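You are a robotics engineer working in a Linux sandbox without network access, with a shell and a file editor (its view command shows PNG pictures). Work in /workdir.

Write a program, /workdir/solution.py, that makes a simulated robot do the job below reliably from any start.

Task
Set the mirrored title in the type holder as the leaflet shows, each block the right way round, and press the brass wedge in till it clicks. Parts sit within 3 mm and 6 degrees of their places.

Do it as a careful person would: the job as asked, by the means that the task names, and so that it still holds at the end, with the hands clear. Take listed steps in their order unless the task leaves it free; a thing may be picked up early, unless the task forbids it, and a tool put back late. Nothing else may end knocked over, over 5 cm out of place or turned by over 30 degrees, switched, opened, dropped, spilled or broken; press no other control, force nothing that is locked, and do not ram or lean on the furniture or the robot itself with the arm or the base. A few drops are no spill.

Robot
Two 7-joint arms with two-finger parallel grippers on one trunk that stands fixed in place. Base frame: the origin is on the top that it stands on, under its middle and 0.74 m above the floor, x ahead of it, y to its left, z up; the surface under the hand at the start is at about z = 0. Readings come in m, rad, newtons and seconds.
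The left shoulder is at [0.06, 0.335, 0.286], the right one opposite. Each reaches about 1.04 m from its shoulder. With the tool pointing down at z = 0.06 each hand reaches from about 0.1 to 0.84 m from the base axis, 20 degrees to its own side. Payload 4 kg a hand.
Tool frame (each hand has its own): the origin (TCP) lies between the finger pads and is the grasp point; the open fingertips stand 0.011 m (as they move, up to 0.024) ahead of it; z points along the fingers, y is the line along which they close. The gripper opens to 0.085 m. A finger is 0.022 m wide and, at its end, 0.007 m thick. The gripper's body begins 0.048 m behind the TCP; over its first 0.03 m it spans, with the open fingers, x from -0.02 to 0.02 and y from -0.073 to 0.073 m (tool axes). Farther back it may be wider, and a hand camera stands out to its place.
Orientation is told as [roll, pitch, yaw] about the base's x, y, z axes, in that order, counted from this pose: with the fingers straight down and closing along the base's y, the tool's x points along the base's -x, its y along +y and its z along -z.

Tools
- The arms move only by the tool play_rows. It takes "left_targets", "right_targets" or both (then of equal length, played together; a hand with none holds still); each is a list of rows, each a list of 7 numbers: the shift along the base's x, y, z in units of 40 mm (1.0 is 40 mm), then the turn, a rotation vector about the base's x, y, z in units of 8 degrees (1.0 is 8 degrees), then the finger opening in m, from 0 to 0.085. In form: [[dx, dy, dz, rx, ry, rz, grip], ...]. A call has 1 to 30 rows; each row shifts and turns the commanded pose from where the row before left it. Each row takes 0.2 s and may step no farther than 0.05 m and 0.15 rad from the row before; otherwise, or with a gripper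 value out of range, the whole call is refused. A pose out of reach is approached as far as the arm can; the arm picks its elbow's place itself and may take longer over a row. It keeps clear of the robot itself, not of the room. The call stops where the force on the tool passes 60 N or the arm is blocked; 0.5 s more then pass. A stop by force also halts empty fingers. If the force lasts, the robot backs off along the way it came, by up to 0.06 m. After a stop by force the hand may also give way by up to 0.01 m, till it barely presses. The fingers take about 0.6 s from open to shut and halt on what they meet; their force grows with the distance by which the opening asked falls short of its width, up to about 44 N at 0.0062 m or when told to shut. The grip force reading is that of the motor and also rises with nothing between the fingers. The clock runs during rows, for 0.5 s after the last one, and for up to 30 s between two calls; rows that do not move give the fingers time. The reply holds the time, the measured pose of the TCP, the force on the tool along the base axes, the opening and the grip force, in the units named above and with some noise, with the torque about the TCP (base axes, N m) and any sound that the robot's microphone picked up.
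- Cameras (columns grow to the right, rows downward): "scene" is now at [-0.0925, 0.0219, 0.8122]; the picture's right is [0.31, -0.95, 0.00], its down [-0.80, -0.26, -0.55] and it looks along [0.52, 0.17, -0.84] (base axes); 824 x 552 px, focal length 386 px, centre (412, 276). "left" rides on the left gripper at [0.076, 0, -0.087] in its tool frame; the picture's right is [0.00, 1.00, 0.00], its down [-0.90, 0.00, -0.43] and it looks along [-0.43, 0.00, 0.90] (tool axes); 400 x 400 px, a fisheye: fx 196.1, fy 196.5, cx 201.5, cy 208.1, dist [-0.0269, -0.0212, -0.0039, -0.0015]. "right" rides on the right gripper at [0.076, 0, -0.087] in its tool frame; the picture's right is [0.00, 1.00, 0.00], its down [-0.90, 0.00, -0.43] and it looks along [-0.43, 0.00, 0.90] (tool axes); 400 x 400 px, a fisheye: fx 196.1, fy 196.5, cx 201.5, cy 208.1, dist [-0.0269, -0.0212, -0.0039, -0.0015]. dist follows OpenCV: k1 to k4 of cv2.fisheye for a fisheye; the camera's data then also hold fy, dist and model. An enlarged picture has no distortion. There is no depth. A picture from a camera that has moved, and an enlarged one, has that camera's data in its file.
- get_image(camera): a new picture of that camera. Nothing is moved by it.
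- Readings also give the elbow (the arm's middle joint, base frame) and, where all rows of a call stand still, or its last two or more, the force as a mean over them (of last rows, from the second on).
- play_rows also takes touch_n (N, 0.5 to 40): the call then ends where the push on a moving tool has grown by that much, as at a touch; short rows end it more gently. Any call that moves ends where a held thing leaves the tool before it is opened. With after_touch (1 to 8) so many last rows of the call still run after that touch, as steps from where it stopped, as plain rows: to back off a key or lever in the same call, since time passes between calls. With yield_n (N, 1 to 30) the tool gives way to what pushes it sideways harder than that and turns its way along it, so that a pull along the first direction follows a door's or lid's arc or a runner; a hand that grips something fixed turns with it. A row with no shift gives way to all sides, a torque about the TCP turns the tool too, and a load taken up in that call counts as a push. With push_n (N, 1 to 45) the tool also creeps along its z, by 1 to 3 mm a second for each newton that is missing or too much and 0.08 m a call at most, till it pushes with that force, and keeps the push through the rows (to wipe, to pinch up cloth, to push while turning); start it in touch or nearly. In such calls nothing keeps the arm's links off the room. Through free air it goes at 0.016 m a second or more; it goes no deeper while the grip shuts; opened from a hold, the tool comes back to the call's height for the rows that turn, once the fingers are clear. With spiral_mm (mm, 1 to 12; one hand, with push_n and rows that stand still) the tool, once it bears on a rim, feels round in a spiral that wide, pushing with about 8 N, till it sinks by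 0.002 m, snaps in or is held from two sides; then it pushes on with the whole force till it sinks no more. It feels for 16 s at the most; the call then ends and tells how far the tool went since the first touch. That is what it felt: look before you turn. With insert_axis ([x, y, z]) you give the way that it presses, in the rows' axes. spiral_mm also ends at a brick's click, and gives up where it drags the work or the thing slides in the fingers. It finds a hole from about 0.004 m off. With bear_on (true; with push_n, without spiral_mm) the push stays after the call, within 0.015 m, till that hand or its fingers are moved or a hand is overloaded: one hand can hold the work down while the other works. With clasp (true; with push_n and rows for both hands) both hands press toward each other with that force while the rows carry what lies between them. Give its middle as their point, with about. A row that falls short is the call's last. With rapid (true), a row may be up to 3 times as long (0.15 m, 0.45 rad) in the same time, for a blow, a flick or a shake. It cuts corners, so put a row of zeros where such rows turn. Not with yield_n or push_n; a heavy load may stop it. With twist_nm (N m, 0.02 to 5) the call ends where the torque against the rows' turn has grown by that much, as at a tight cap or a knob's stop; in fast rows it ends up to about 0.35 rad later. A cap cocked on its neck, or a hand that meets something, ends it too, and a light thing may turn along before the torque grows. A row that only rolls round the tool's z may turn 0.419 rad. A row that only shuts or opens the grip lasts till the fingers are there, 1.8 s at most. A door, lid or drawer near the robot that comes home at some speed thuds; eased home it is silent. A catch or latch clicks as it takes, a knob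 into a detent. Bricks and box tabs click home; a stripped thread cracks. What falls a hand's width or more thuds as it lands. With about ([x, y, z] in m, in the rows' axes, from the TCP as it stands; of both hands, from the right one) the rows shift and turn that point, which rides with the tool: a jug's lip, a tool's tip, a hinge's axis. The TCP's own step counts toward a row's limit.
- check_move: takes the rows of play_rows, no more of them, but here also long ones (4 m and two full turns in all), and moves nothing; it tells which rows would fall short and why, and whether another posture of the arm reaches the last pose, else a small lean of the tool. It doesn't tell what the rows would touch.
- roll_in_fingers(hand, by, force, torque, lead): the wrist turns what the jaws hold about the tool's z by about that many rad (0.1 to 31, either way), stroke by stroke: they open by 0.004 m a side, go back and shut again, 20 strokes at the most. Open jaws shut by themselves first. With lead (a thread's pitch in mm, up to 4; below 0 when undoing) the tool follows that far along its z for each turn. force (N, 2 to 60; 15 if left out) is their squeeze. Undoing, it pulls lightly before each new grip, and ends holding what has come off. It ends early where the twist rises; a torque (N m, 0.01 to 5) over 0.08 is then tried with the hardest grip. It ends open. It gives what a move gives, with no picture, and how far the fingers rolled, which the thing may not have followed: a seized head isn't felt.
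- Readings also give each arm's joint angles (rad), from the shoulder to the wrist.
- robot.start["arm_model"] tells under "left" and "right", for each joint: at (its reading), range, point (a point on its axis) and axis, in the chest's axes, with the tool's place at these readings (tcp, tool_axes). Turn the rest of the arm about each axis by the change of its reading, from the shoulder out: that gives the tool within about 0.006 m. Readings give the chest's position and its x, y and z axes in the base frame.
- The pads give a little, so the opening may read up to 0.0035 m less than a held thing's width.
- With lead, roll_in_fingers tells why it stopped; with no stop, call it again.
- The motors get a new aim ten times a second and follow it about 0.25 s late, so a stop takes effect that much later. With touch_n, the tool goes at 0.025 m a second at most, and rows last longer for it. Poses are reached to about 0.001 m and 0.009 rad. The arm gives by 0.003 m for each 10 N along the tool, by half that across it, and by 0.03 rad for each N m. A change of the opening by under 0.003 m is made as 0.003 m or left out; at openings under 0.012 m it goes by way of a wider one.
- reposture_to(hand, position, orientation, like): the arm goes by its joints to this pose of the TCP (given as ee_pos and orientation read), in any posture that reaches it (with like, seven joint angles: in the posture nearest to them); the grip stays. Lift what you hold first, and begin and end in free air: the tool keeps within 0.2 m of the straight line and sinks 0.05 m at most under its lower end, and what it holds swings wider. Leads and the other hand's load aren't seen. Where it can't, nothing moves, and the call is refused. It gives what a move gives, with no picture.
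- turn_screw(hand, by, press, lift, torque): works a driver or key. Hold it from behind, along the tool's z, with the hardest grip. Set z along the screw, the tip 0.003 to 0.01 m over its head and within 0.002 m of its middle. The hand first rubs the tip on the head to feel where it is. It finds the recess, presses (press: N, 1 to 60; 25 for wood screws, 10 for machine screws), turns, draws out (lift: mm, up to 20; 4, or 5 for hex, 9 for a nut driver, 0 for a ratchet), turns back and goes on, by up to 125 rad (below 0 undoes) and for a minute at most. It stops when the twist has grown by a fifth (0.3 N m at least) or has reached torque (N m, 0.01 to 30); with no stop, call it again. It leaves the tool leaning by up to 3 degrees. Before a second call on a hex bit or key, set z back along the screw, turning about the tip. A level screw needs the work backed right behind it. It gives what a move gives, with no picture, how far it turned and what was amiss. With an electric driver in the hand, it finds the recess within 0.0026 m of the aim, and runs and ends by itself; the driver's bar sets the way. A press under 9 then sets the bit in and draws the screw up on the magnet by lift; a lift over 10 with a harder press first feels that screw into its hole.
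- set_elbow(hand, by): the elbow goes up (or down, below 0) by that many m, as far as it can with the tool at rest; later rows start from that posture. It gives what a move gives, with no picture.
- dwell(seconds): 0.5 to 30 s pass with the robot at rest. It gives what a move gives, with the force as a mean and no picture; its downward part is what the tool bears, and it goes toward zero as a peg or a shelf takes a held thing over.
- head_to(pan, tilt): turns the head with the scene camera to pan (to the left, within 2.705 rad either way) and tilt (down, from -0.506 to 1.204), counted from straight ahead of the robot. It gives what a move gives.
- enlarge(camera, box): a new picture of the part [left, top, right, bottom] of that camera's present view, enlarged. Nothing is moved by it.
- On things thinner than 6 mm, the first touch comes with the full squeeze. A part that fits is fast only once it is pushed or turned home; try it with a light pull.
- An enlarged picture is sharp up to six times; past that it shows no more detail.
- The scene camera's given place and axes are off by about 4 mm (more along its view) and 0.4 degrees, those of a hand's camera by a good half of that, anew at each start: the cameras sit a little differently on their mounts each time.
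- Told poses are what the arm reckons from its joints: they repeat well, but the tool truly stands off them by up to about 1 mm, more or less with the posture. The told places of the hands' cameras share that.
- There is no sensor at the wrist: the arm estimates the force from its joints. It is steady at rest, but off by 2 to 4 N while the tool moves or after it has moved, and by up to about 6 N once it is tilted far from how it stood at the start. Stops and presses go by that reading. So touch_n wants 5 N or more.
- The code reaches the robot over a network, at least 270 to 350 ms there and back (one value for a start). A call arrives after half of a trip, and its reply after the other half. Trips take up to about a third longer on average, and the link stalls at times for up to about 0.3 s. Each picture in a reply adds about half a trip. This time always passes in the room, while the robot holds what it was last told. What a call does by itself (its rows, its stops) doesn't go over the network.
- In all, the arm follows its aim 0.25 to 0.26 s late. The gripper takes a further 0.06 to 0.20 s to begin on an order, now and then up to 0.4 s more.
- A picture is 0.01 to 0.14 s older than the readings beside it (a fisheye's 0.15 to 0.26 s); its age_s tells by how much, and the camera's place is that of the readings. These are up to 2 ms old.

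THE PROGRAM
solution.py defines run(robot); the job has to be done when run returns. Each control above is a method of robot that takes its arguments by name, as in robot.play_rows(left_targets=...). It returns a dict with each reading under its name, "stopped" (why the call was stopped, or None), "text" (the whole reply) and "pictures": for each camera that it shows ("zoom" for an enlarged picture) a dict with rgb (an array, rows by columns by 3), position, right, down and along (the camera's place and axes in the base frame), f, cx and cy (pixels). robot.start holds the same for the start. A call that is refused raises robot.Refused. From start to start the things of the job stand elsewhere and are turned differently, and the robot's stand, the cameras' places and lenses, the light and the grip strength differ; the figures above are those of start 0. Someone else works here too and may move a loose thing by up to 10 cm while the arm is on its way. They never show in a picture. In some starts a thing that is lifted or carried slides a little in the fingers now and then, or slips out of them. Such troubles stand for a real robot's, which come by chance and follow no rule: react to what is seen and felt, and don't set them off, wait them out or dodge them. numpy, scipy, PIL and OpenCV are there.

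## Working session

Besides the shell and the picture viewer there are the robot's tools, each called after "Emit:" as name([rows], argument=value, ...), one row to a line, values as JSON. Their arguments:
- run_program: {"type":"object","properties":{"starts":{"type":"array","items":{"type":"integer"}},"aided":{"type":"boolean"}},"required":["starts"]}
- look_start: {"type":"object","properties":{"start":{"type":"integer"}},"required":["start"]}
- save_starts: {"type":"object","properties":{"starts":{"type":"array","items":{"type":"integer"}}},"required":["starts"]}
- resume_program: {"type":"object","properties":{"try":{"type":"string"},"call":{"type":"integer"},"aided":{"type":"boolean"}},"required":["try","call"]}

Start 0 reads:
time_s: 0.0
left_ee_pos: [0.4837, 0.4986, 0.3162]
left_orientation: [0.001, 0.0, -0.002]
left_wrist_force: [0.0, 0.0, 0.0]
left_ft_torque: [0.0, 0.0, 0.0]
left_opening: 0.0853
left_grip_force: 0.0
left_joint angles: [0.026, 0.384, 0.614, 1.407, -0.22, 1.421, -2.553]
left_elbow: [0.2211, 0.3319, 0.6751]
right_ee_pos: [0.3728, 0.0504, 0.2451]
right_orientation: [0.0, 0.0, -0.002]
right_wrist_force: [0.0, 0.0, 0.0]
right_ft_torque: [0.0, 0.0, 0.0]
right_opening: 0.0853
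right_grip_force: 0.2
right_joint angles: [0.869, 0.485, -0.017, 1.422, 0.009, 1.236, 2.251]
right_elbow: [0.1909, -0.1841, 0.658]
chest position: [-0.0001, 0.0001, 0.2858]
chest axes: [[1.0, -0.0002, 0.0], [0.0002, 1.0, 0.0], [0.0, 0.0, 1.0]]
head pan, tilt: [0.312, 0.99]
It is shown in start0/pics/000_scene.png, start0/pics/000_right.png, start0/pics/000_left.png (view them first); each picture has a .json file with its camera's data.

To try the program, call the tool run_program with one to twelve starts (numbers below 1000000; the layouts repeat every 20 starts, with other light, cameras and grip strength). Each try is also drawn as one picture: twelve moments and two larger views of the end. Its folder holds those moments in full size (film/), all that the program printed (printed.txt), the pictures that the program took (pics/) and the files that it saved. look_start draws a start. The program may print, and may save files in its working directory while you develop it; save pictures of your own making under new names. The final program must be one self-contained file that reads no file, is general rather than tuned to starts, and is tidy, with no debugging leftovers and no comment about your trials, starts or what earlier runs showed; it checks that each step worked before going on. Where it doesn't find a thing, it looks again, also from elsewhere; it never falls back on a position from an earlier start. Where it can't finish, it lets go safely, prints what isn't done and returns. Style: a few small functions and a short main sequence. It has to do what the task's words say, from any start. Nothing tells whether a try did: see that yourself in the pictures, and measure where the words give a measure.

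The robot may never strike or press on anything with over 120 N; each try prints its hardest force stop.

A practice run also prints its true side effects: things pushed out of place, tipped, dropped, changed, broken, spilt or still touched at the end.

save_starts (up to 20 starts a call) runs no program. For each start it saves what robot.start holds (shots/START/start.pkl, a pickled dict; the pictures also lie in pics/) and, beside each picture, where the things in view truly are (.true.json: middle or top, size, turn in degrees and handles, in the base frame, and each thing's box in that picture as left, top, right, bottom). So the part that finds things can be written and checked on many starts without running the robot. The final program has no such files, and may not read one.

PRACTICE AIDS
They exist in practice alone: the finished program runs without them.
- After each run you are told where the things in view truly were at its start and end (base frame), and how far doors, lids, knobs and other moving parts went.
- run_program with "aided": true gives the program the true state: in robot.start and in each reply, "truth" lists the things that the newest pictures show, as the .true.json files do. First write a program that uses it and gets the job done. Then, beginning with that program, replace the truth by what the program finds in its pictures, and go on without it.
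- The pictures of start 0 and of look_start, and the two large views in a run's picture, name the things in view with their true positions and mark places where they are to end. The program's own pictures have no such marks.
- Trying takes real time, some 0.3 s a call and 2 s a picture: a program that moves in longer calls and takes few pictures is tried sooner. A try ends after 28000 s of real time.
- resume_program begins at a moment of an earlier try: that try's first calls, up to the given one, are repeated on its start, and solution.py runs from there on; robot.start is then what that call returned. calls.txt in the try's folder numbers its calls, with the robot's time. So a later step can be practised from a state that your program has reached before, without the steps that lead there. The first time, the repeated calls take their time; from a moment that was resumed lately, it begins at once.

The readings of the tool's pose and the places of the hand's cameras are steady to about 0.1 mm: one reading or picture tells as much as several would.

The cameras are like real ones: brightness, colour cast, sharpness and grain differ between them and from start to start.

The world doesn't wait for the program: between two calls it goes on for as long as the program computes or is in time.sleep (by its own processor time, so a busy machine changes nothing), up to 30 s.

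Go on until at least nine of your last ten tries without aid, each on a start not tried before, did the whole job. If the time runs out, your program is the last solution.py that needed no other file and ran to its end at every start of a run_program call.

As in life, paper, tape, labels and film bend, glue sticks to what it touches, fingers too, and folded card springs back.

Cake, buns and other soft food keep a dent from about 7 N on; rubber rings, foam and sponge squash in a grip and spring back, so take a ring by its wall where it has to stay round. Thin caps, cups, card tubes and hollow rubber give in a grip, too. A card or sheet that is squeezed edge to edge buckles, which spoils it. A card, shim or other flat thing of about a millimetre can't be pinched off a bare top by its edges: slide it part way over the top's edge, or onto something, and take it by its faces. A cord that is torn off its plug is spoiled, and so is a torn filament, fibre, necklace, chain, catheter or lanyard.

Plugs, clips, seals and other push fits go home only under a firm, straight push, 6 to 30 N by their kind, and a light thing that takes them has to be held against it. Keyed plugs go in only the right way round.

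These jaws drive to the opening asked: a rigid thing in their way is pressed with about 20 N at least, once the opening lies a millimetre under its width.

```bash
cd /workdir; ls -laR . | head -50; cat start0/pics/*.json
```

```text
.:
total 16
drwxr-xr-x  4 agent agent 4096 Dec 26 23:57 .
drwxr-xr-x 22 root  root  4096 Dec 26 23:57 ..
drwxr-xr-x  2 agent agent 4096 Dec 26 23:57 pics
drwxr-xr-x  3 agent agent 4096 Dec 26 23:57 start0

./pics:
total 8
drwxr-xr-x 2 agent agent 4096 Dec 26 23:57 .
drwxr-xr-x 4 agent agent 4096 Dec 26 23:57 ..

./start0:
total 12
drwxr-xr-x 3 agent agent 4096 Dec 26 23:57 .
drwxr-xr-x 4 agent agent 4096 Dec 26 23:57 ..
drwxr-xr-x 2 agent agent 4096 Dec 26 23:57 pics

./start0/pics:
total 1112
drwxr-xr-x 2 agent agent   4096 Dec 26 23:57 .
drwxr-xr-x 3 agent agent   4096 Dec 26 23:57 ..
-rw-r--r-- 1 agent agent    273 Jan  1  1970 000_left.json
-rw-r--r-- 1 agent agent 269413 Jan  1  1970 000_left.png
-rw-r--r-- 1 agent agent    273 Jan  1  1970 000_right.json
-rw-r--r-- 1 agent agent 233758 Jan  1  1970 000_right.png
-rw-r--r-- 1 agent agent    198 Jan  1  1970 000_scene.json
-rw-r--r-- 1 agent agent 608418 Jan  1  1970 000_scene.png
{"position": [0.4076, 0.4993, 0.404], "right": [0.0021, 1.0, -0.0007], "down": [0.9033, -0.0017, 0.429], "along": [0.429, -0.0015, -0.9033], "f": 196.1, "cx": 201.5, "cy": 208.1, "fy": 196.5, "dist": [-0.0269, -0.0212, -0.0039, -0.0015], "model": "fisheye", "age_s": 0.234}{"position": [0.2962, 0.0525, 0.3336], "right": [0.0033, 1.0, -0.0001], "down": [0.9033, -0.003, 0.429], "along": [0.429, -0.0015, -0.9033], "f": 196.1, "cx": 201.5, "cy": 208.1, "fy": 196.5, "dist": [-0.0269, -0.0212, -0.0039, -0.0015], "model": "fisheye", "age_s": 0.247}{"position": [-0.0925, 0.0219, 0.8122], "right": [0.3077, -0.9515, 0.0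], "down": [-0.7955, -0.2572, -0.5486], "along": [0.522, 0.1688, -0.8361], "f": 385.7, "cx": 412.0, "cy": 276.0, "age_s": 0.091}
```

View /workdir/start0/pics/000_scene.png

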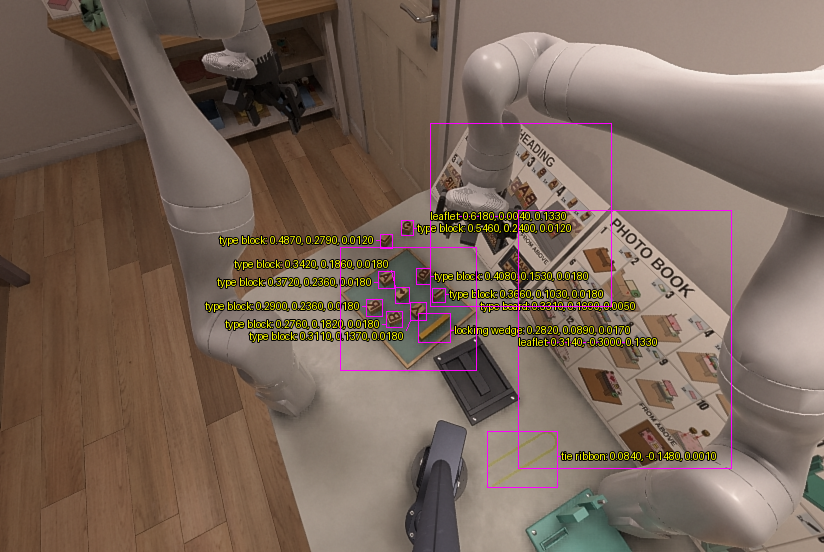

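View /workdir/start0/pics/000_right.png

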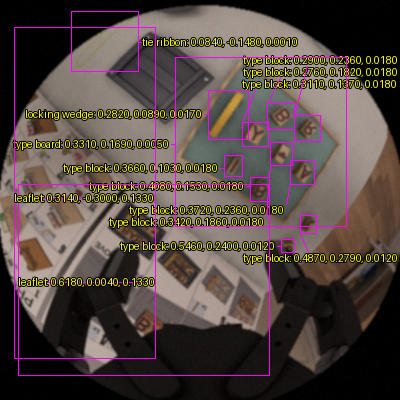

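View /workdir/start0/pics/000_left.png

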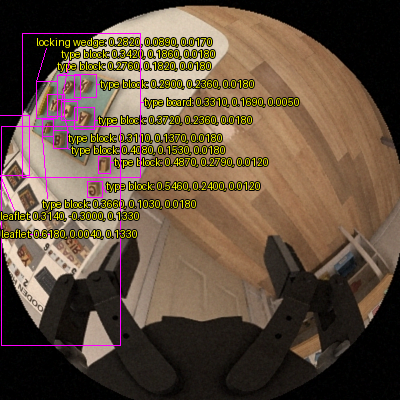

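Emit:
save_starts(starts=[0,1,2,3,4,5,6,7,8,9,10,11,12,13,14,15,16,17,18,19])

```text
shots/0: start.pkl, pics/000_scene.true.json, pics/000_right.true.json, pics/000_left.true.json
shots/1: start.pkl, pics/000_scene.true.json, pics/000_right.true.json, pics/000_left.true.json
shots/2: start.pkl, pics/000_scene.true.json, pics/000_right.true.json, pics/000_left.true.json
shots/3: start.pkl, pics/000_scene.true.json, pics/000_right.true.json, pics/000_left.true.json
shots/4: start.pkl, pics/000_scene.true.json, pics/000_right.true.json, pics/000_left.true.json
shots/5: start.pkl, pics/000_scene.true.json, pics/000_right.true.json, pics/000_left.true.json
shots/6: start.pkl, pics/000_scene.true.json, pics/000_right.true.json, pics/000_left.true.json
shots/7: start.pkl, pics/000_scene.true.json, pics/000_right.true.json, pics/000_left.true.json
shots/8: start.pkl, pics/000_scene.true.json, pics/000_right.true.json, pics/000_left.true.json
shots/9: start.pkl, pics/000_scene.true.json, pics/000_right.true.json, pics/000_left.true.json
shots/10: start.pkl, pics/000_scene.true.json, pics/000_right.true.json, pics/000_left.true.json
shots/11: start.pkl, pics/000_scene.true.json, pics/000_right.true.json, pics/000_left.true.json
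shots/12: start.pkl, pics/000_scene.true.json, pics/000_right.true.json, pics/000_left.true.json
shots/13: start.pkl, pics/000_scene.true.json, pics/000_right.true.json, pics/000_left.true.json
shots/14: start.pkl, pics/000_scene.true.json, pics/000_right.true.json, pics/000_left.true.json
shots/15: start.pkl, pics/000_scene.true.json, pics/000_right.true.json, pics/000_left.true.json
shots/16: start.pkl, pics/000_scene.true.json, pics/000_right.true.json, pics/000_left.true.json
shots/17: start.pkl, pics/000_scene.true.json, pics/000_right.true.json, pics/000_left.true.json
shots/18: start.pkl, pics/000_scene.true.json, pics/000_right.true.json, pics/000_left.true.json
shots/19: start.pkl, pics/000_scene.true.json, pics/000_right.true.json, pics/000_left.true.json
```

```bash
cd /workdir; ls -R shots/0; cat shots/0/pics/000_scene.true.json; python -c "
import pickle
s=pickle.load(open('shots/0/start.pkl','rb'))
for k,v in s.items():
    if k=='pictures':
        for c,p in v.items(): print(c,{a:(b if a!='rgb' else b.shape) for a,b in p.items()})
    else: print(k,repr(v))
"; nproc; free -g; python -V; pip list 2>/dev/null
```

```text
shots/0:
pics
start.pkl

shots/0/pics:
000_left.json
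000_left.png
000_left.true.json
000_right.json
000_right.png
000_right.true.json
000_scene.json
000_scene.png
000_scene.true.json
{"time_s": 0.0, "things": [{"name": "type block", "centre": [0.311, 0.137, 0.018], "size": [0.023, 0.03, 0.023], "yaw": 61.0, "tilt": 0, "foot_top_z": [0.006, 0.029], "box": [410, 302, 426, 320]}, {"name": "type block", "centre": [0.408, 0.153, 0.018], "size": [0.022, 0.03, 0.023], "yaw": -106.0, "tilt": 0, "foot_top_z": [0.006, 0.029], "box": [416, 268, 430, 284]}, {"name": "type block", "centre": [0.372, 0.236, 0.018], "size": [0.025, 0.03, 0.023], "yaw": -124.0, "tilt": 0, "foot_top_z": [0.006, 0.029], "box": [378, 271, 394, 288]}, {"name": "type block", "centre": [0.276, 0.182, 0.018], "size": [0.022, 0.03, 0.023], "yaw": -138.0, "tilt": 0, "foot_top_z": [0.006, 0.029], "box": [386, 311, 402, 327]}, {"name": "type block", "centre": [0.342, 0.186, 0.018], "size": [0.017, 0.03, 0.023], "yaw": -118.0, "tilt": 0, "foot_top_z": [0.006, 0.029], "box": [395, 287, 409, 303]}, {"name": "type block", "centre": [0.487, 0.279, 0.012], "size": [0.018, 0.03, 0.023], "yaw": -104.0, "tilt": 0, "foot_top_z": [0.0, 0.023], "box": [380, 234, 392, 248]}, {"name": "type block", "centre": [0.29, 0.236, 0.018], "size": [0.021, 0.03, 0.023], "yaw": -128.0, "tilt": 0, "foot_top_z": [0.006, 0.029], "box": [366, 299, 382, 316]}, {"name": "type block", "centre": [0.366, 0.103, 0.018], "size": [0.012, 0.03, 0.023], "yaw": -121.0, "tilt": 0, "foot_top_z": [0.006, 0.029], "box": [432, 288, 445, 302]}, {"name": "type block", "centre": [0.546, 0.24, 0.012], "size": [0.024, 0.03, 0.023], "yaw": 86.0, "tilt": 0, "foot_top_z": [0.0, 0.023], "box": [401, 220, 413, 235]}, {"name": "locking wedge", "centre": [0.282, 0.089, 0.017], "size": [0.012, 0.084, 0.021], "yaw": -122.0, "tilt":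 0, "foot_top_z": [0.006, 0.027], "box": [418, 313, 450, 342]}, {"name": "type board", "centre": [0.331, 0.169, 0.005], "size": [0.25, 0.212, 0.01], "yaw": -122.0, "tilt": 0, "foot_top_z": [0.0, 0.01], "box": [340, 247, 476, 370]}, {"name": "leaflet", "centre": [0.618, 0.004, 0.133], "size": [0.42, 0.193, 0.265], "yaw": -135.0, "tilt": 0, "foot_top_z": [0.0, 0.265], "box": [430, 123, 611, 306]}, {"name": "leaflet", "centre": [0.314, -0.3, 0.133], "size": [0.42, 0.193, 0.265], "yaw": -135.0, "tilt": 0, "foot_top_z": [0.0, 0.265], "box": [518, 210, 731, 468]}, {"name": "tie ribbon", "centre": [0.084, -0.148, 0.001], "corners": [[0.043, -0.084, 0.001], [0.013, -0.1, 0.001], [0.124, -0.203, 0.001], [0.14, -0.189, 0.001]], "top_z": 0.001, "box": [487, 431, 557, 487]}]}stopped None
text 'time_s: 0.0\nleft_ee_pos: [0.4837, 0.4986, 0.3162]\nleft_orientation: [0.001, 0.0, -0.002]\nleft_wrist_force: [0.0, 0.0, 0.0]\nleft_ft_torque: [0.0, 0.0, 0.0]\nleft_opening: 0.0853\nleft_grip_force: 0.0\nleft_joint angles: [0.026, 0.384, 0.614, 1.407, -0.22, 1.421, -2.553]\nleft_elbow: [0.2211, 0.3319, 0.6751]\nright_ee_pos: [0.3728, 0.0504, 0.2451]\nright_orientation: [0.0, 0.0, -0.002]\nright_wrist_force: [0.0, 0.0, 0.0]\nright_ft_torque: [0.0, 0.0, 0.0]\nright_opening: 0.0853\nright_grip_force: 0.2\nright_joint angles: [0.869, 0.485, -0.017, 1.422, 0.009, 1.236, 2.251]\nright_elbow: [0.1909, -0.1841, 0.658]\nchest position: [-0.0001, 0.0001, 0.2858]\nchest axes: [[1.0, -0.0002, 0.0], [0.0002, 1.0, 0.0], [0.0, 0.0, 1.0]]\nhead pan, tilt: [0.312, 0.99]'
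time_s 0.0
left_ee_pos [0.4837, 0.4986, 0.3162]
left_orientation [0.001, 0.0, -0.002]
left_wrist_force [0.0, 0.0, 0.0]
left_ft_torque [0.0, 0.0, 0.0]
left_opening 0.0853
left_grip_force 0.0
left_joint angles [0.026, 0.384, 0.614, 1.407, -0.22, 1.421, -2.553]
left_elbow [0.2211, 0.3319, 0.6751]
right_ee_pos [0.3728, 0.0504, 0.2451]
right_orientation [0.0, 0.0, -0.002]
right_wrist_force [0.0, 0.0, 0.0]
right_ft_torque [0.0, 0.0, 0.0]
right_opening 0.0853
right_grip_force 0.2
right_joint angles [0.869, 0.485, -0.017, 1.422, 0.009, 1.236, 2.251]
right_elbow [0.1909, -0.1841, 0.658]
chest position [-0.0001, 0.0001, 0.2858]
chest axes [[1.0, -0.0002, 0.0], [0.0002, 1.0, 0.0], [0.0, 0.0, 1.0]]
head pan, tilt [0.312, 0.99]
scene {'position': array([-0.0925,  0.0219,  0.8122]), 'right': array([ 0.3077, -0.9515,  0.    ]), 'down': array([-0.7955, -0.2572, -0.5486]), 'along': array([ 0.522 ,  0.1688, -0.8361]), 'f': 385.7, 'cx': 412.0, 'cy': 276.0, 'age_s': 0.091, 'rgb': (552, 824, 3)}
right {'position': array([0.2962, 0.0525, 0.3336]), 'right': array([ 3.3e-03,  1.0e+00, -1.0e-04]), 'down': array([ 0.9033, -0.003 ,  0.429 ]), 'along': array([ 0.429 , -0.0015, -0.9033]), 'f': 196.1, 'cx': 201.5, 'cy': 208.1, 'fy': 196.5, 'dist': array([-0.0269, -0.0212, -0.0039, -0.0015]), 'model': 'fisheye', 'age_s': 0.247, 'rgb': (400, 400, 3)}
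left {'position': array([0.4076, 0.4993, 0.404 ]), 'right': array([ 2.1e-03,  1.0e+00, -7.0e-04]), 'down': array([ 0.9033, -0.0017,  0.429 ]), 'along': array([ 0.429 , -0.0015, -0.9033]), 'f': 196.1, 'cx': 201.5, 'cy': 208.1, 'fy': 196.5, 'dist': array([-0.0269, -0.0212, -0.0039, -0.0015]), 'model': 'fisheye', 'age_s': 0.234, 'rgb': (400, 400, 3)}
arm_model {'left': {'at': [0.02635, 0.38415, 0.61453, 1.40656, -0.22061, 1.42, -2.55411], 'range': [[-3.05433, 3.05433], [-2.19911, 2.19911], [-3.05433, 3.05433], [0.03491, 2.53073], [-3.05433, 3.05433], [-2.04204, 2.04204], [-3.05433, 3.05433]], 'point': [[0.06, 0.33, -0.1283], [0.0601, 0.3354, 0.0], [0.1391, 0.3397, 0.1951], [0.2212, 0.3323, 0.3887], [0.3961, 0.441, 0.356], [0.4834, 0.4989, 0.34], [0.4835, 0.4987, 0.1726]], 'axis': [[0.0, 0.0, -1.0], [0.0264, 0.9997, 0.0], [0.3747, -0.0099, 0.9271], [-0.5127, 0.8309, 0.2161], [0.8233, 0.5472, -0.1505], [-0.5536, 0.8328, -0.0002], [-0.0002, -0.0004, -1.0]], 'slides': [False, False, False, False, False, False, False], 'tcp': [0.4835, 0.4986, 0.0305], 'tool_axes': [[-1.0, 0.0008, 0.0002], [0.0008, 1.0, -0.0004], [-0.0002, -0.0004, -1.0]]}, 'right': {'at': [0.86865, 0.48468, -0.01815, 1.42175, 0.00873, 1.23552, 2.25217], 'range': [[-3.05433, 3.05433], [-2.19911, 2.19911], [-3.05433, 3.05433], [0.03491, 2.53073], [-3.05433, 3.05433], [-2.04204, 2.04204], [-3.05433, 3.05433]], 'point': [[0.06, -0.33, -0.1283], [0.0641, -0.3335, 0.0], [0.1323, -0.2627, 0.1862], [0.1907, -0.1839, 0.3724], [0.31, -0.0272, 0.3038], [0.373, 0.0505, 0.2689], [0.3728, 0.0505, 0.1014]], 'axis': [[0.0, 0.0, 1.0], [-0.7634, 0.6459, 0.0], [-0.301, -0.3557, -0.8848], [-0.7736, 0.6336, 0.0084], [-0.5961, -0.7322, 0.3294], [-0.7755, 0.6314, 0.0001], [0.0003, 0.0002, 1.0]], 'slides': [False, False, False, False,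 False, False, False], 'tcp': [0.3728, 0.0505, -0.0406], 'tool_axes': [[-1.0, 0.0019, 0.0003], [0.0019, 1.0, -0.0002], [-0.0003, -0.0002, -1.0]]}}
2
               total        used        free      shared  buff/cache   available
Mem:               3           0           3           0           0           3
Swap:              0           0           0
Python 3.13.15
```

View /workdir/shots/0/pics/000_scene.png

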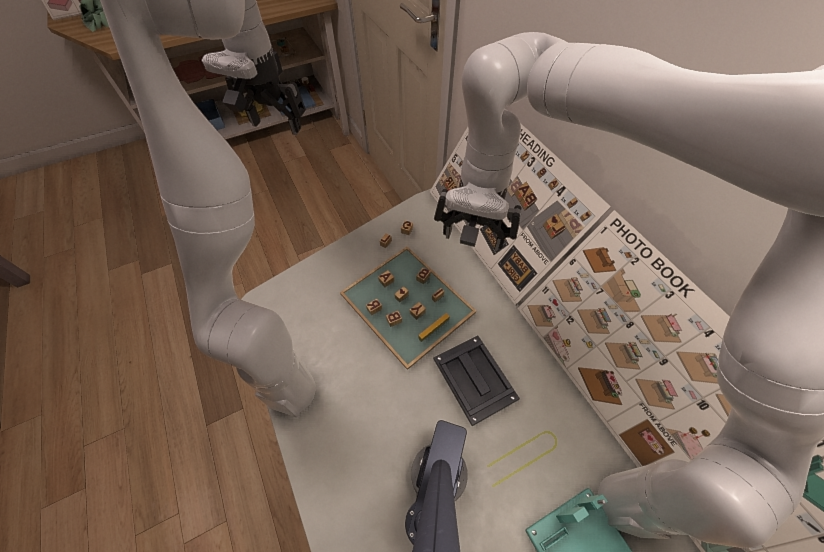

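```bash
cd /workdir; mkdir -p v; python -c "
import cv2,numpy as np
for k in range(5):
    ims=[cv2.imread(f'shots/{i}/pics/000_scene.png') for i in range(4*k,4*k+4)]
    for j,im in enumerate(ims): cv2.putText(im,str(4*k+j),(10,30),0,1,(0,255,255),2)
    cv2.imwrite(f'v/m{k}.png',np.vstack([np.hstack(ims[:2]),np.hstack(ims[2:])]))
"
python -c "
import json,pickle
for i in range(20):
    s=pickle.load(open(f'shots/{i}/start.pkl','rb'))
    print('==',i,s['left_ee_pos'],s['right_ee_pos'],s['left_orientation'],s['right_orientation'],s['head pan, tilt'],s['chest position'])
    t=json.load(open(f'shots/{i}/pics/000_scene.true.json'))['things']
    nb=0
    for x in t:
        if x['name']=='type block': nb+=1; continue
        print('  ',x['name'],x.get('centre'),x.get('size'),x.get('yaw'))
    print('   blocks',nb,[ (x['size'][0],x['centre'][2],x['tilt']) for x in t if x['name']=='type block'])
"
```

```text
== 0 [0.4837, 0.4986, 0.3162] [0.3728, 0.0504, 0.2451] [0.001, 0.0, -0.002] [0.0, 0.0, -0.002] [0.312, 0.99] [-0.0001, 0.0001, 0.2858]
   locking wedge [0.282, 0.089, 0.017] [0.012, 0.084, 0.021] -122.0
   type board [0.331, 0.169, 0.005] [0.25, 0.212, 0.01] -122.0
   leaflet [0.618, 0.004, 0.133] [0.42, 0.193, 0.265] -135.0
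   leaflet [0.314, -0.3, 0.133] [0.42, 0.193, 0.265] -135.0
   tie ribbon [0.084, -0.148, 0.001] None None
   blocks 9 [(0.023, 0.018, 0), (0.022, 0.018, 0), (0.025, 0.018, 0), (0.022, 0.018, 0), (0.017, 0.018, 0), (0.018, 0.012, 0), (0.021, 0.018, 0), (0.012, 0.018, 0), (0.024, 0.012, 0)]
== 1 [0.5116, 0.552, 0.2451] [0.373, -0.0464, 0.3331] [0.0, 0.0, 0.0] [-0.002, 0.0, 0.002] [0.185, 1.054] [0.0, 0.0001, 0.2857]
   locking wedge [0.251, 0.027, 0.017] [0.012, 0.084, 0.021] -136.0
   leaflet [0.585, -0.014, 0.133] [0.42, 0.193, 0.265] -136.0
   type board [0.319, 0.092, 0.005] [0.25, 0.212, 0.01] -136.0
   leaflet [0.278, -0.335, 0.133] [0.42, 0.193, 0.265] -135.0
   blocks 9 [(0.023, 0.018, 0), (0.022, 0.018, 0), (0.025, 0.018, 0), (0.022, 0.018, 0), (0.017, 0.018, 0), (0.018, 0.012, 0), (0.021, 0.018, 0), (0.012, 0.018, 0), (0.024, 0.012, 0)]
== 2 [0.411, 0.3552, 0.3231] [0.3756, 0.0294, 0.2764] [0.0, 0.0, 0.004] [0.0, 0.0, -0.002] [0.777, 0.918] [0.0001, -0.0001, 0.2858]
   locking wedge [0.319, 0.118, 0.017] [0.012, 0.084, 0.021] -140.0
   type board [0.391, 0.178, 0.005] [0.25, 0.212, 0.01] -140.0
   leaflet [0.653, 0.04, 0.133] [0.42, 0.193, 0.265] -135.0
   leaflet [0.349, -0.264, 0.133] [0.42, 0.193, 0.265] -135.0
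   tie ribbon [0.119, -0.113, 0.001] None None
   blocks 9 [(0.023, 0.018, 0), (0.022, 0.018, 0), (0.025, 0.018, 0), (0.022, 0.018, 0), (0.017, 0.018, 0), (0.018, 0.012, 0), (0.021, 0.018, 0), (0.012, 0.018, 0), (0.024, 0.012, 0)]
== 3 [0.5185, 0.4422, 0.296] [0.4552, -0.0654, 0.247] [0.0, 0.0, 0.0] [0.0, 0.0, 0.0] [0.136, 1.201] [0.0001, -0.0002, 0.2856]
   locking wedge [0.315, 0.016, 0.017] [0.012, 0.084, 0.021] -136.0
   leaflet [0.582, -0.031, 0.133] [0.42, 0.193, 0.265] -135.0
   type board [0.383, 0.081, 0.005] [0.25, 0.212, 0.01] -136.0
   leaflet [0.278, -0.335, 0.133] [0.42, 0.193, 0.265] -135.0
   blocks 9 [(0.023, 0.018, 0), (0.022, 0.018, 0), (0.025, 0.018, 0), (0.022, 0.018, 0), (0.017, 0.018, 0), (0.018, 0.012, 0), (0.021, 0.018, 0), (0.012, 0.018, 0), (0.024, 0.012, 0)]
== 4 [0.4594, 0.3697, 0.2529] [0.3764, -0.007, 0.3386] [0.002, 0.0, -0.002] [0.0, -0.001, -0.002] [0.265, 1.021] [0.0, 0.0002, 0.2856]
   locking wedge [0.344, 0.049, 0.017] [0.012, 0.084, 0.021] -134.0
   leaflet [0.618, 0.004, 0.133] [0.42, 0.193, 0.265] -135.0
   type board [0.41, 0.116, 0.005] [0.25, 0.212, 0.01] -134.0
   leaflet [0.314, -0.3, 0.133] [0.42, 0.193, 0.265] -135.0
   blocks 9 [(0.023, 0.018, 0), (0.022, 0.018, 0), (0.025, 0.018, 0), (0.022, 0.018, 0), (0.017, 0.018, 0), (0.018, 0.012, 0), (0.021, 0.018, 0), (0.012, 0.018, 0), (0.024, 0.012, 0)]
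== 5 [0.4301, 0.3328, 0.2992] [0.3753, -0.025, 0.2976] [0.0, 0.0, 0.0] [0.0, 0.0, 0.0] [0.12, 1.049] [-0.0, -0.0001, 0.2858]
   locking wedge [0.271, 0.021, 0.017] [0.012, 0.084, 0.021] -127.0
   leaflet [0.582, -0.02, 0.133] [0.42, 0.193, 0.265] -135.0
   type board [0.327, 0.095, 0.005] [0.25, 0.212, 0.01] -127.0
   leaflet [0.278, -0.335, 0.133] [0.42, 0.193, 0.265] -135.0
   blocks 9 [(0.023, 0.018, 0), (0.022, 0.018, 0), (0.025, 0.018, 0), (0.022, 0.018, 0), (0.017, 0.018, 0), (0.018, 0.012, 0), (0.021, 0.018, 0), (0.012, 0.018, 0), (0.024, 0.012, 0)]
== 6 [0.4692, 0.4936, 0.3103] [0.4563, -0.0567, 0.2646] [0.0, 0.0, 0.0] [0.0, 0.0, 0.0] [0.403, 0.939] [0.0002, -0.0001, 0.2856]
   locking wedge [0.235, 0.056, 0.017] [0.012, 0.084, 0.021] -120.0
   leaflet [0.582, -0.031, 0.133] [0.42, 0.193, 0.265] -135.0
   type board [0.282, 0.138, 0.005] [0.25, 0.212, 0.01] -120.0
   leaflet [0.278, -0.335, 0.133] [0.42, 0.193, 0.265] -135.0
   blocks 9 [(0.023, 0.018, 0), (0.022, 0.018, 0), (0.025, 0.018, 0), (0.022, 0.018, 0), (0.017, 0.018, 0), (0.018, 0.012, 0), (0.021, 0.018, 0), (0.012, 0.018, 0), (0.024, 0.012, 0)]
== 7 [0.4333, 0.4532, 0.2627] [0.3759, -0.0196, 0.3128] [0.0, 0.0, 0.0] [0.001, 0.002, -0.002] [0.103, 1.012] [-0.0001, 0.0001, 0.2856]
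   locking wedge [0.333, 0.099, 0.017] [0.012, 0.084, 0.021] -130.0
   leaflet [0.349, -0.264, 0.133] [0.42, 0.193, 0.265] -135.0
   leaflet [0.649, 0.054, 0.133] [0.42, 0.193, 0.265] -132.0
   type board [0.394, 0.171, 0.005] [0.25, 0.212, 0.01] -130.0
   tie ribbon [0.119, -0.113, 0.001] None None
   blocks 9 [(0.023, 0.018, 0), (0.022, 0.018, 0), (0.025, 0.018, 0), (0.022, 0.018, 0), (0.017, 0.018, 0), (0.018, 0.018, 0), (0.021, 0.018, 0), (0.012, 0.018, 0), (0.024, 0.012, 0)]
== 8 [0.3723, 0.2708, 0.3458] [0.4508, -0.089, 0.3101] [0.0, -0.004, 0.0] [-0.002, 0.002, -0.002] [-0.15, 1.201] [-0.0001, -0.0001, 0.2858]
   locking wedge [0.229, 0.064, 0.017] [0.012, 0.084, 0.021] -146.0
   leaflet [0.582, -0.031, 0.133] [0.42, 0.193, 0.265] -135.0
   leaflet [0.278, -0.335, 0.133] [0.42, 0.193, 0.265] -135.0
   type board [0.307, 0.117, 0.005] [0.25, 0.212, 0.01] -146.0
   blocks 9 [(0.023, 0.018, 0), (0.022, 0.018, 0), (0.025, 0.018, 0), (0.022, 0.018, 0), (0.017, 0.018, 0), (0.018, 0.012, 0), (0.021, 0.018, 0), (0.012, 0.018, 0), (0.024, 0.012, 0)]
== 9 [0.4188, 0.4674, 0.2679] [0.3763, 0.0178, 0.2917] [0.002, -0.002, 0.0] [0.001, -0.001, -0.002] [0.719, 1.084] [-0.0, 0.0, 0.2856]
   locking wedge [0.301, 0.208, 0.017] [0.012, 0.084, 0.021] -131.0
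   type board [0.362, 0.279, 0.005] [0.25, 0.212, 0.01] -131.0
   leaflet [0.653, 0.04, 0.133] [0.42, 0.193, 0.265] -135.0
   leaflet [0.349, -0.264, 0.133] [0.42, 0.193, 0.265] -135.0
   tie ribbon [0.119, -0.113, 0.001] None None
   blocks 9 [(0.023, 0.018, 0), (0.022, 0.018, 0), (0.025, 0.018, 0), (0.022, 0.018, 0), (0.017, 0.018, 0), (0.018, 0.018, 0), (0.021, 0.018, 0), (0.012, 0.018, 0), (0.024, 0.012, 0)]
== 10 [0.5235, 0.4365, 0.2563] [0.3762, 0.0031, 0.3025] [0.0, 0.0, 0.0] [0.0, 0.002, -0.002] [0.45, 1.035] [-0.0, 0.0002, 0.2859]
   locking wedge [0.25, 0.052, 0.017] [0.012, 0.084, 0.021] -132.0
   leaflet [0.582, -0.031, 0.133] [0.42, 0.193, 0.265] -135.0
   type board [0.313, 0.122, 0.005] [0.25, 0.212, 0.01] -132.0
   leaflet [0.278, -0.335, 0.133] [0.42, 0.193, 0.265] -135.0
   blocks 9 [(0.023, 0.018, 0), (0.022, 0.018, 0), (0.025, 0.018, 0), (0.022, 0.018, 0), (0.017, 0.018, 0), (0.018, 0.012, 0), (0.021, 0.018, 0), (0.012, 0.018, 0), (0.024, 0.012, 0)]
== 11 [0.4984, 0.3905, 0.263] [0.3744, -0.04, 0.2913] [0.0, 0.0, 0.0] [0.002, 0.0, 0.0] [0.457, 1.192] [-0.0, 0.0002, 0.2859]
   locking wedge [0.246, 0.033, 0.017] [0.012, 0.084, 0.021] -127.0
   leaflet [0.582, -0.031, 0.133] [0.42, 0.193, 0.265] -135.0
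   type board [0.302, 0.108, 0.005] [0.25, 0.212, 0.01] -127.0
   leaflet [0.278, -0.335, 0.133] [0.42, 0.193, 0.265] -135.0
   blocks 9 [(0.023, 0.018, 0), (0.022, 0.018, 0), (0.025, 0.018, 0), (0.022, 0.018, 0), (0.017, 0.018, 0), (0.018, 0.012, 0), (0.021, 0.018, 0), (0.012, 0.018, 0), (0.024, 0.012, 0)]
== 12 [0.4326, 0.6153, 0.2838] [0.3744, 0.0359, 0.3142] [0.0, 0.0, 0.0] [0.0, 0.0, 0.0] [0.475, 1.068] [-0.0001, -0.0001, 0.2858]
   locking wedge [0.24, 0.297, 0.017] [0.012, 0.084, 0.021] -89.0
   leaflet [0.534, 0.49, 0.133] [0.42, 0.193, 0.265] -90.0
   leaflet [0.534, 0.06, 0.133] [0.42, 0.193, 0.265] -90.0
   tie ribbon [0.264, 0.005, 0.001] None None
   type board [0.238, 0.391, 0.005] [0.25, 0.212, 0.01] -89.0
   blocks 9 [(0.023, 0.018, 0), (0.022, 0.018, 0), (0.025, 0.018, 0), (0.022, 0.018, 0), (0.017, 0.018, 0), (0.018, 0.012, 0), (0.021, 0.018, 0), (0.012, 0.018, 0), (0.024, 0.012, 0)]
== 13 [0.4767, 0.4593, 0.2492] [0.375, -0.0358, 0.3112] [0.0, 0.003, -0.002] [0.002, 0.0, 0.0] [0.609, 0.981] [-0.0, 0.0001, 0.2858]
   locking wedge [0.262, 0.029, 0.017] [0.012, 0.084, 0.021] -147.0
   leaflet [0.582, -0.031, 0.133] [0.42, 0.193, 0.265] -135.0
   type board [0.341, 0.08, 0.005] [0.25, 0.212, 0.01] -147.0
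   leaflet [0.278, -0.335, 0.133] [0.42, 0.193, 0.265] -135.0
   blocks 9 [(0.023, 0.018, 0), (0.022, 0.018, 0), (0.025, 0.018, 0), (0.022, 0.018, 0), (0.017, 0.018, 0), (0.018, 0.012, 0), (0.021, 0.018, 0), (0.012, 0.018, 0), (0.024, 0.012, 0)]
== 14 [0.4078, 0.3591, 0.2871] [0.3764, 0.0042, 0.2649] [0.0, 0.0, 0.0] [0.0, 0.002, -0.004] [0.616, 1.005] [0.0001, -0.0, 0.2858]
   locking wedge [0.247, 0.07, 0.017] [0.012, 0.084, 0.021] -134.0
   leaflet [0.582, -0.031, 0.133] [0.42, 0.193, 0.265] -135.0
   type board [0.312, 0.138, 0.005] [0.25, 0.212, 0.01] -134.0
   leaflet [0.278, -0.335, 0.133] [0.42, 0.193, 0.265] -135.0
   blocks 9 [(0.023, 0.018, 0), (0.022, 0.018, 0), (0.025, 0.018, 0), (0.022, 0.018, 0), (0.017, 0.018, 0), (0.018, 0.012, 0), (0.021, 0.018, 0), (0.012, 0.018, 0), (0.024, 0.012, 0)]
== 15 [0.4731, 0.5752, 0.3063] [0.375, 0.0329, 0.2474] [0.0, 0.0, 0.0] [0.002, 0.0, -0.003] [0.621, 1.042] [0.0, 0.0001, 0.2856]
   locking wedge [0.227, 0.104, 0.017] [0.012, 0.084, 0.021] -97.0
   leaflet [0.534, -0.14, 0.133] [0.42, 0.193, 0.265] -90.0
   type board [0.238, 0.197, 0.005] [0.25, 0.212, 0.01] -97.0
   leaflet [0.534, 0.29, 0.133] [0.42, 0.193, 0.265] -90.0
   tie ribbon [0.264, -0.195, 0.001] None None
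   door lever [0.672, 0.911, 0.281] None None
   blocks 9 [(0.023, 0.018, 0), (0.022, 0.018, 0), (0.025, 0.018, 0), (0.022, 0.018, 0), (0.017, 0.018, 0), (0.018, 0.012, 0), (0.021, 0.018, 0), (0.012, 0.018, 0), (0.024, 0.012, 0)]
== 16 [0.4079, 0.4759, 0.3205] [0.3753, -0.0247, 0.2704] [0.0, 0.0, 0.0] [0.0, 0.0, 0.0] [0.312, 1.065] [0.0001, 0.0001, 0.2859]
   locking wedge [0.206, 0.093, 0.017] [0.012, 0.084, 0.021] -141.0
   leaflet [0.582, -0.031, 0.133] [0.42, 0.193, 0.265] -135.0
   type board [0.279, 0.151, 0.005] [0.25, 0.212, 0.01] -141.0
   leaflet [0.278, -0.335, 0.133] [0.42, 0.193, 0.265] -135.0
   blocks 9 [(0.023, 0.018, 0), (0.022, 0.018, 0), (0.025, 0.018, 0), (0.022, 0.018, 0), (0.017, 0.018, 0), (0.018, 0.012, 0), (0.021, 0.018, 0), (0.012, 0.018, 0), (0.024, 0.012, 0)]
== 17 [0.4704, 0.4769, 0.3442] [0.3744, 0.0342, 0.2477] [0.002, -0.002, 0.002] [0.002, -0.002, 0.0] [0.302, 1.011] [0.0, -0.0, 0.2859]
   locking wedge [0.376, 0.131, 0.017] [0.012, 0.084, 0.021] -133.0
   type board [0.44, 0.2, 0.005] [0.25, 0.212, 0.01] -133.0
   leaflet [0.652, 0.054, 0.133] [0.42, 0.193, 0.265] -136.0
   leaflet [0.349, -0.264, 0.133] [0.42, 0.193, 0.265] -135.0
   tie ribbon [0.119, -0.113, 0.001] None None
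   blocks 9 [(0.023, 0.018, 0), (0.022, 0.018, 0), (0.025, 0.018, 0), (0.022, 0.018, 0), (0.017, 0.018, 0), (0.018, 0.012, 0), (0.021, 0.018, 0), (0.012, 0.018, 0), (0.024, 0.018, 0)]
== 18 [0.4683, 0.4916, 0.2689] [0.3747, 0.035, 0.2974] [0.0, 0.0, 0.0] [0.002, -0.001, -0.002] [0.323, 1.101] [0.0001, 0.0001, 0.2858]
   locking wedge [0.237, 0.112, 0.017] [0.012, 0.084, 0.021] -134.0
   leaflet [0.582, -0.031, 0.133] [0.42, 0.193, 0.265] -135.0
   type board [0.303, 0.179, 0.005] [0.25, 0.212, 0.01] -134.0
   leaflet [0.278, -0.335, 0.133] [0.42, 0.193, 0.265] -135.0
   blocks 9 [(0.023, 0.018, 0), (0.022, 0.012, 0), (0.025, 0.018, 0), (0.022, 0.018, 0), (0.017, 0.018, 0), (0.018, 0.018, 0), (0.021, 0.018, 0), (0.012, 0.018, 0), (0.024, 0.012, 0)]
== 19 [0.453, 0.4712, 0.2877] [0.3766, -0.0052, 0.2521] [0.0, -0.002, -0.002] [0.0, -0.002, -0.002] [0.016, 1.08] [0.0001, 0.0002, 0.2858]
   locking wedge [0.231, 0.059, 0.017] [0.012, 0.084, 0.021] -126.0
   leaflet [0.587, -0.015, 0.133] [0.42, 0.193, 0.265] -135.0
   type board [0.287, 0.134, 0.005] [0.25, 0.212, 0.01] -126.0
   leaflet [0.278, -0.335, 0.133] [0.42, 0.193, 0.265] -135.0
   tie ribbon [0.048, -0.183, 0.001] None None
   blocks 9 [(0.023, 0.018, 0), (0.022, 0.018, 0), (0.025, 0.018, 0), (0.022, 0.018, 0), (0.017, 0.018, 0), (0.018, 0.012, 0), (0.021, 0.018, 0), (0.012, 0.018, 0), (0.024, 0.012, 0)]
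```

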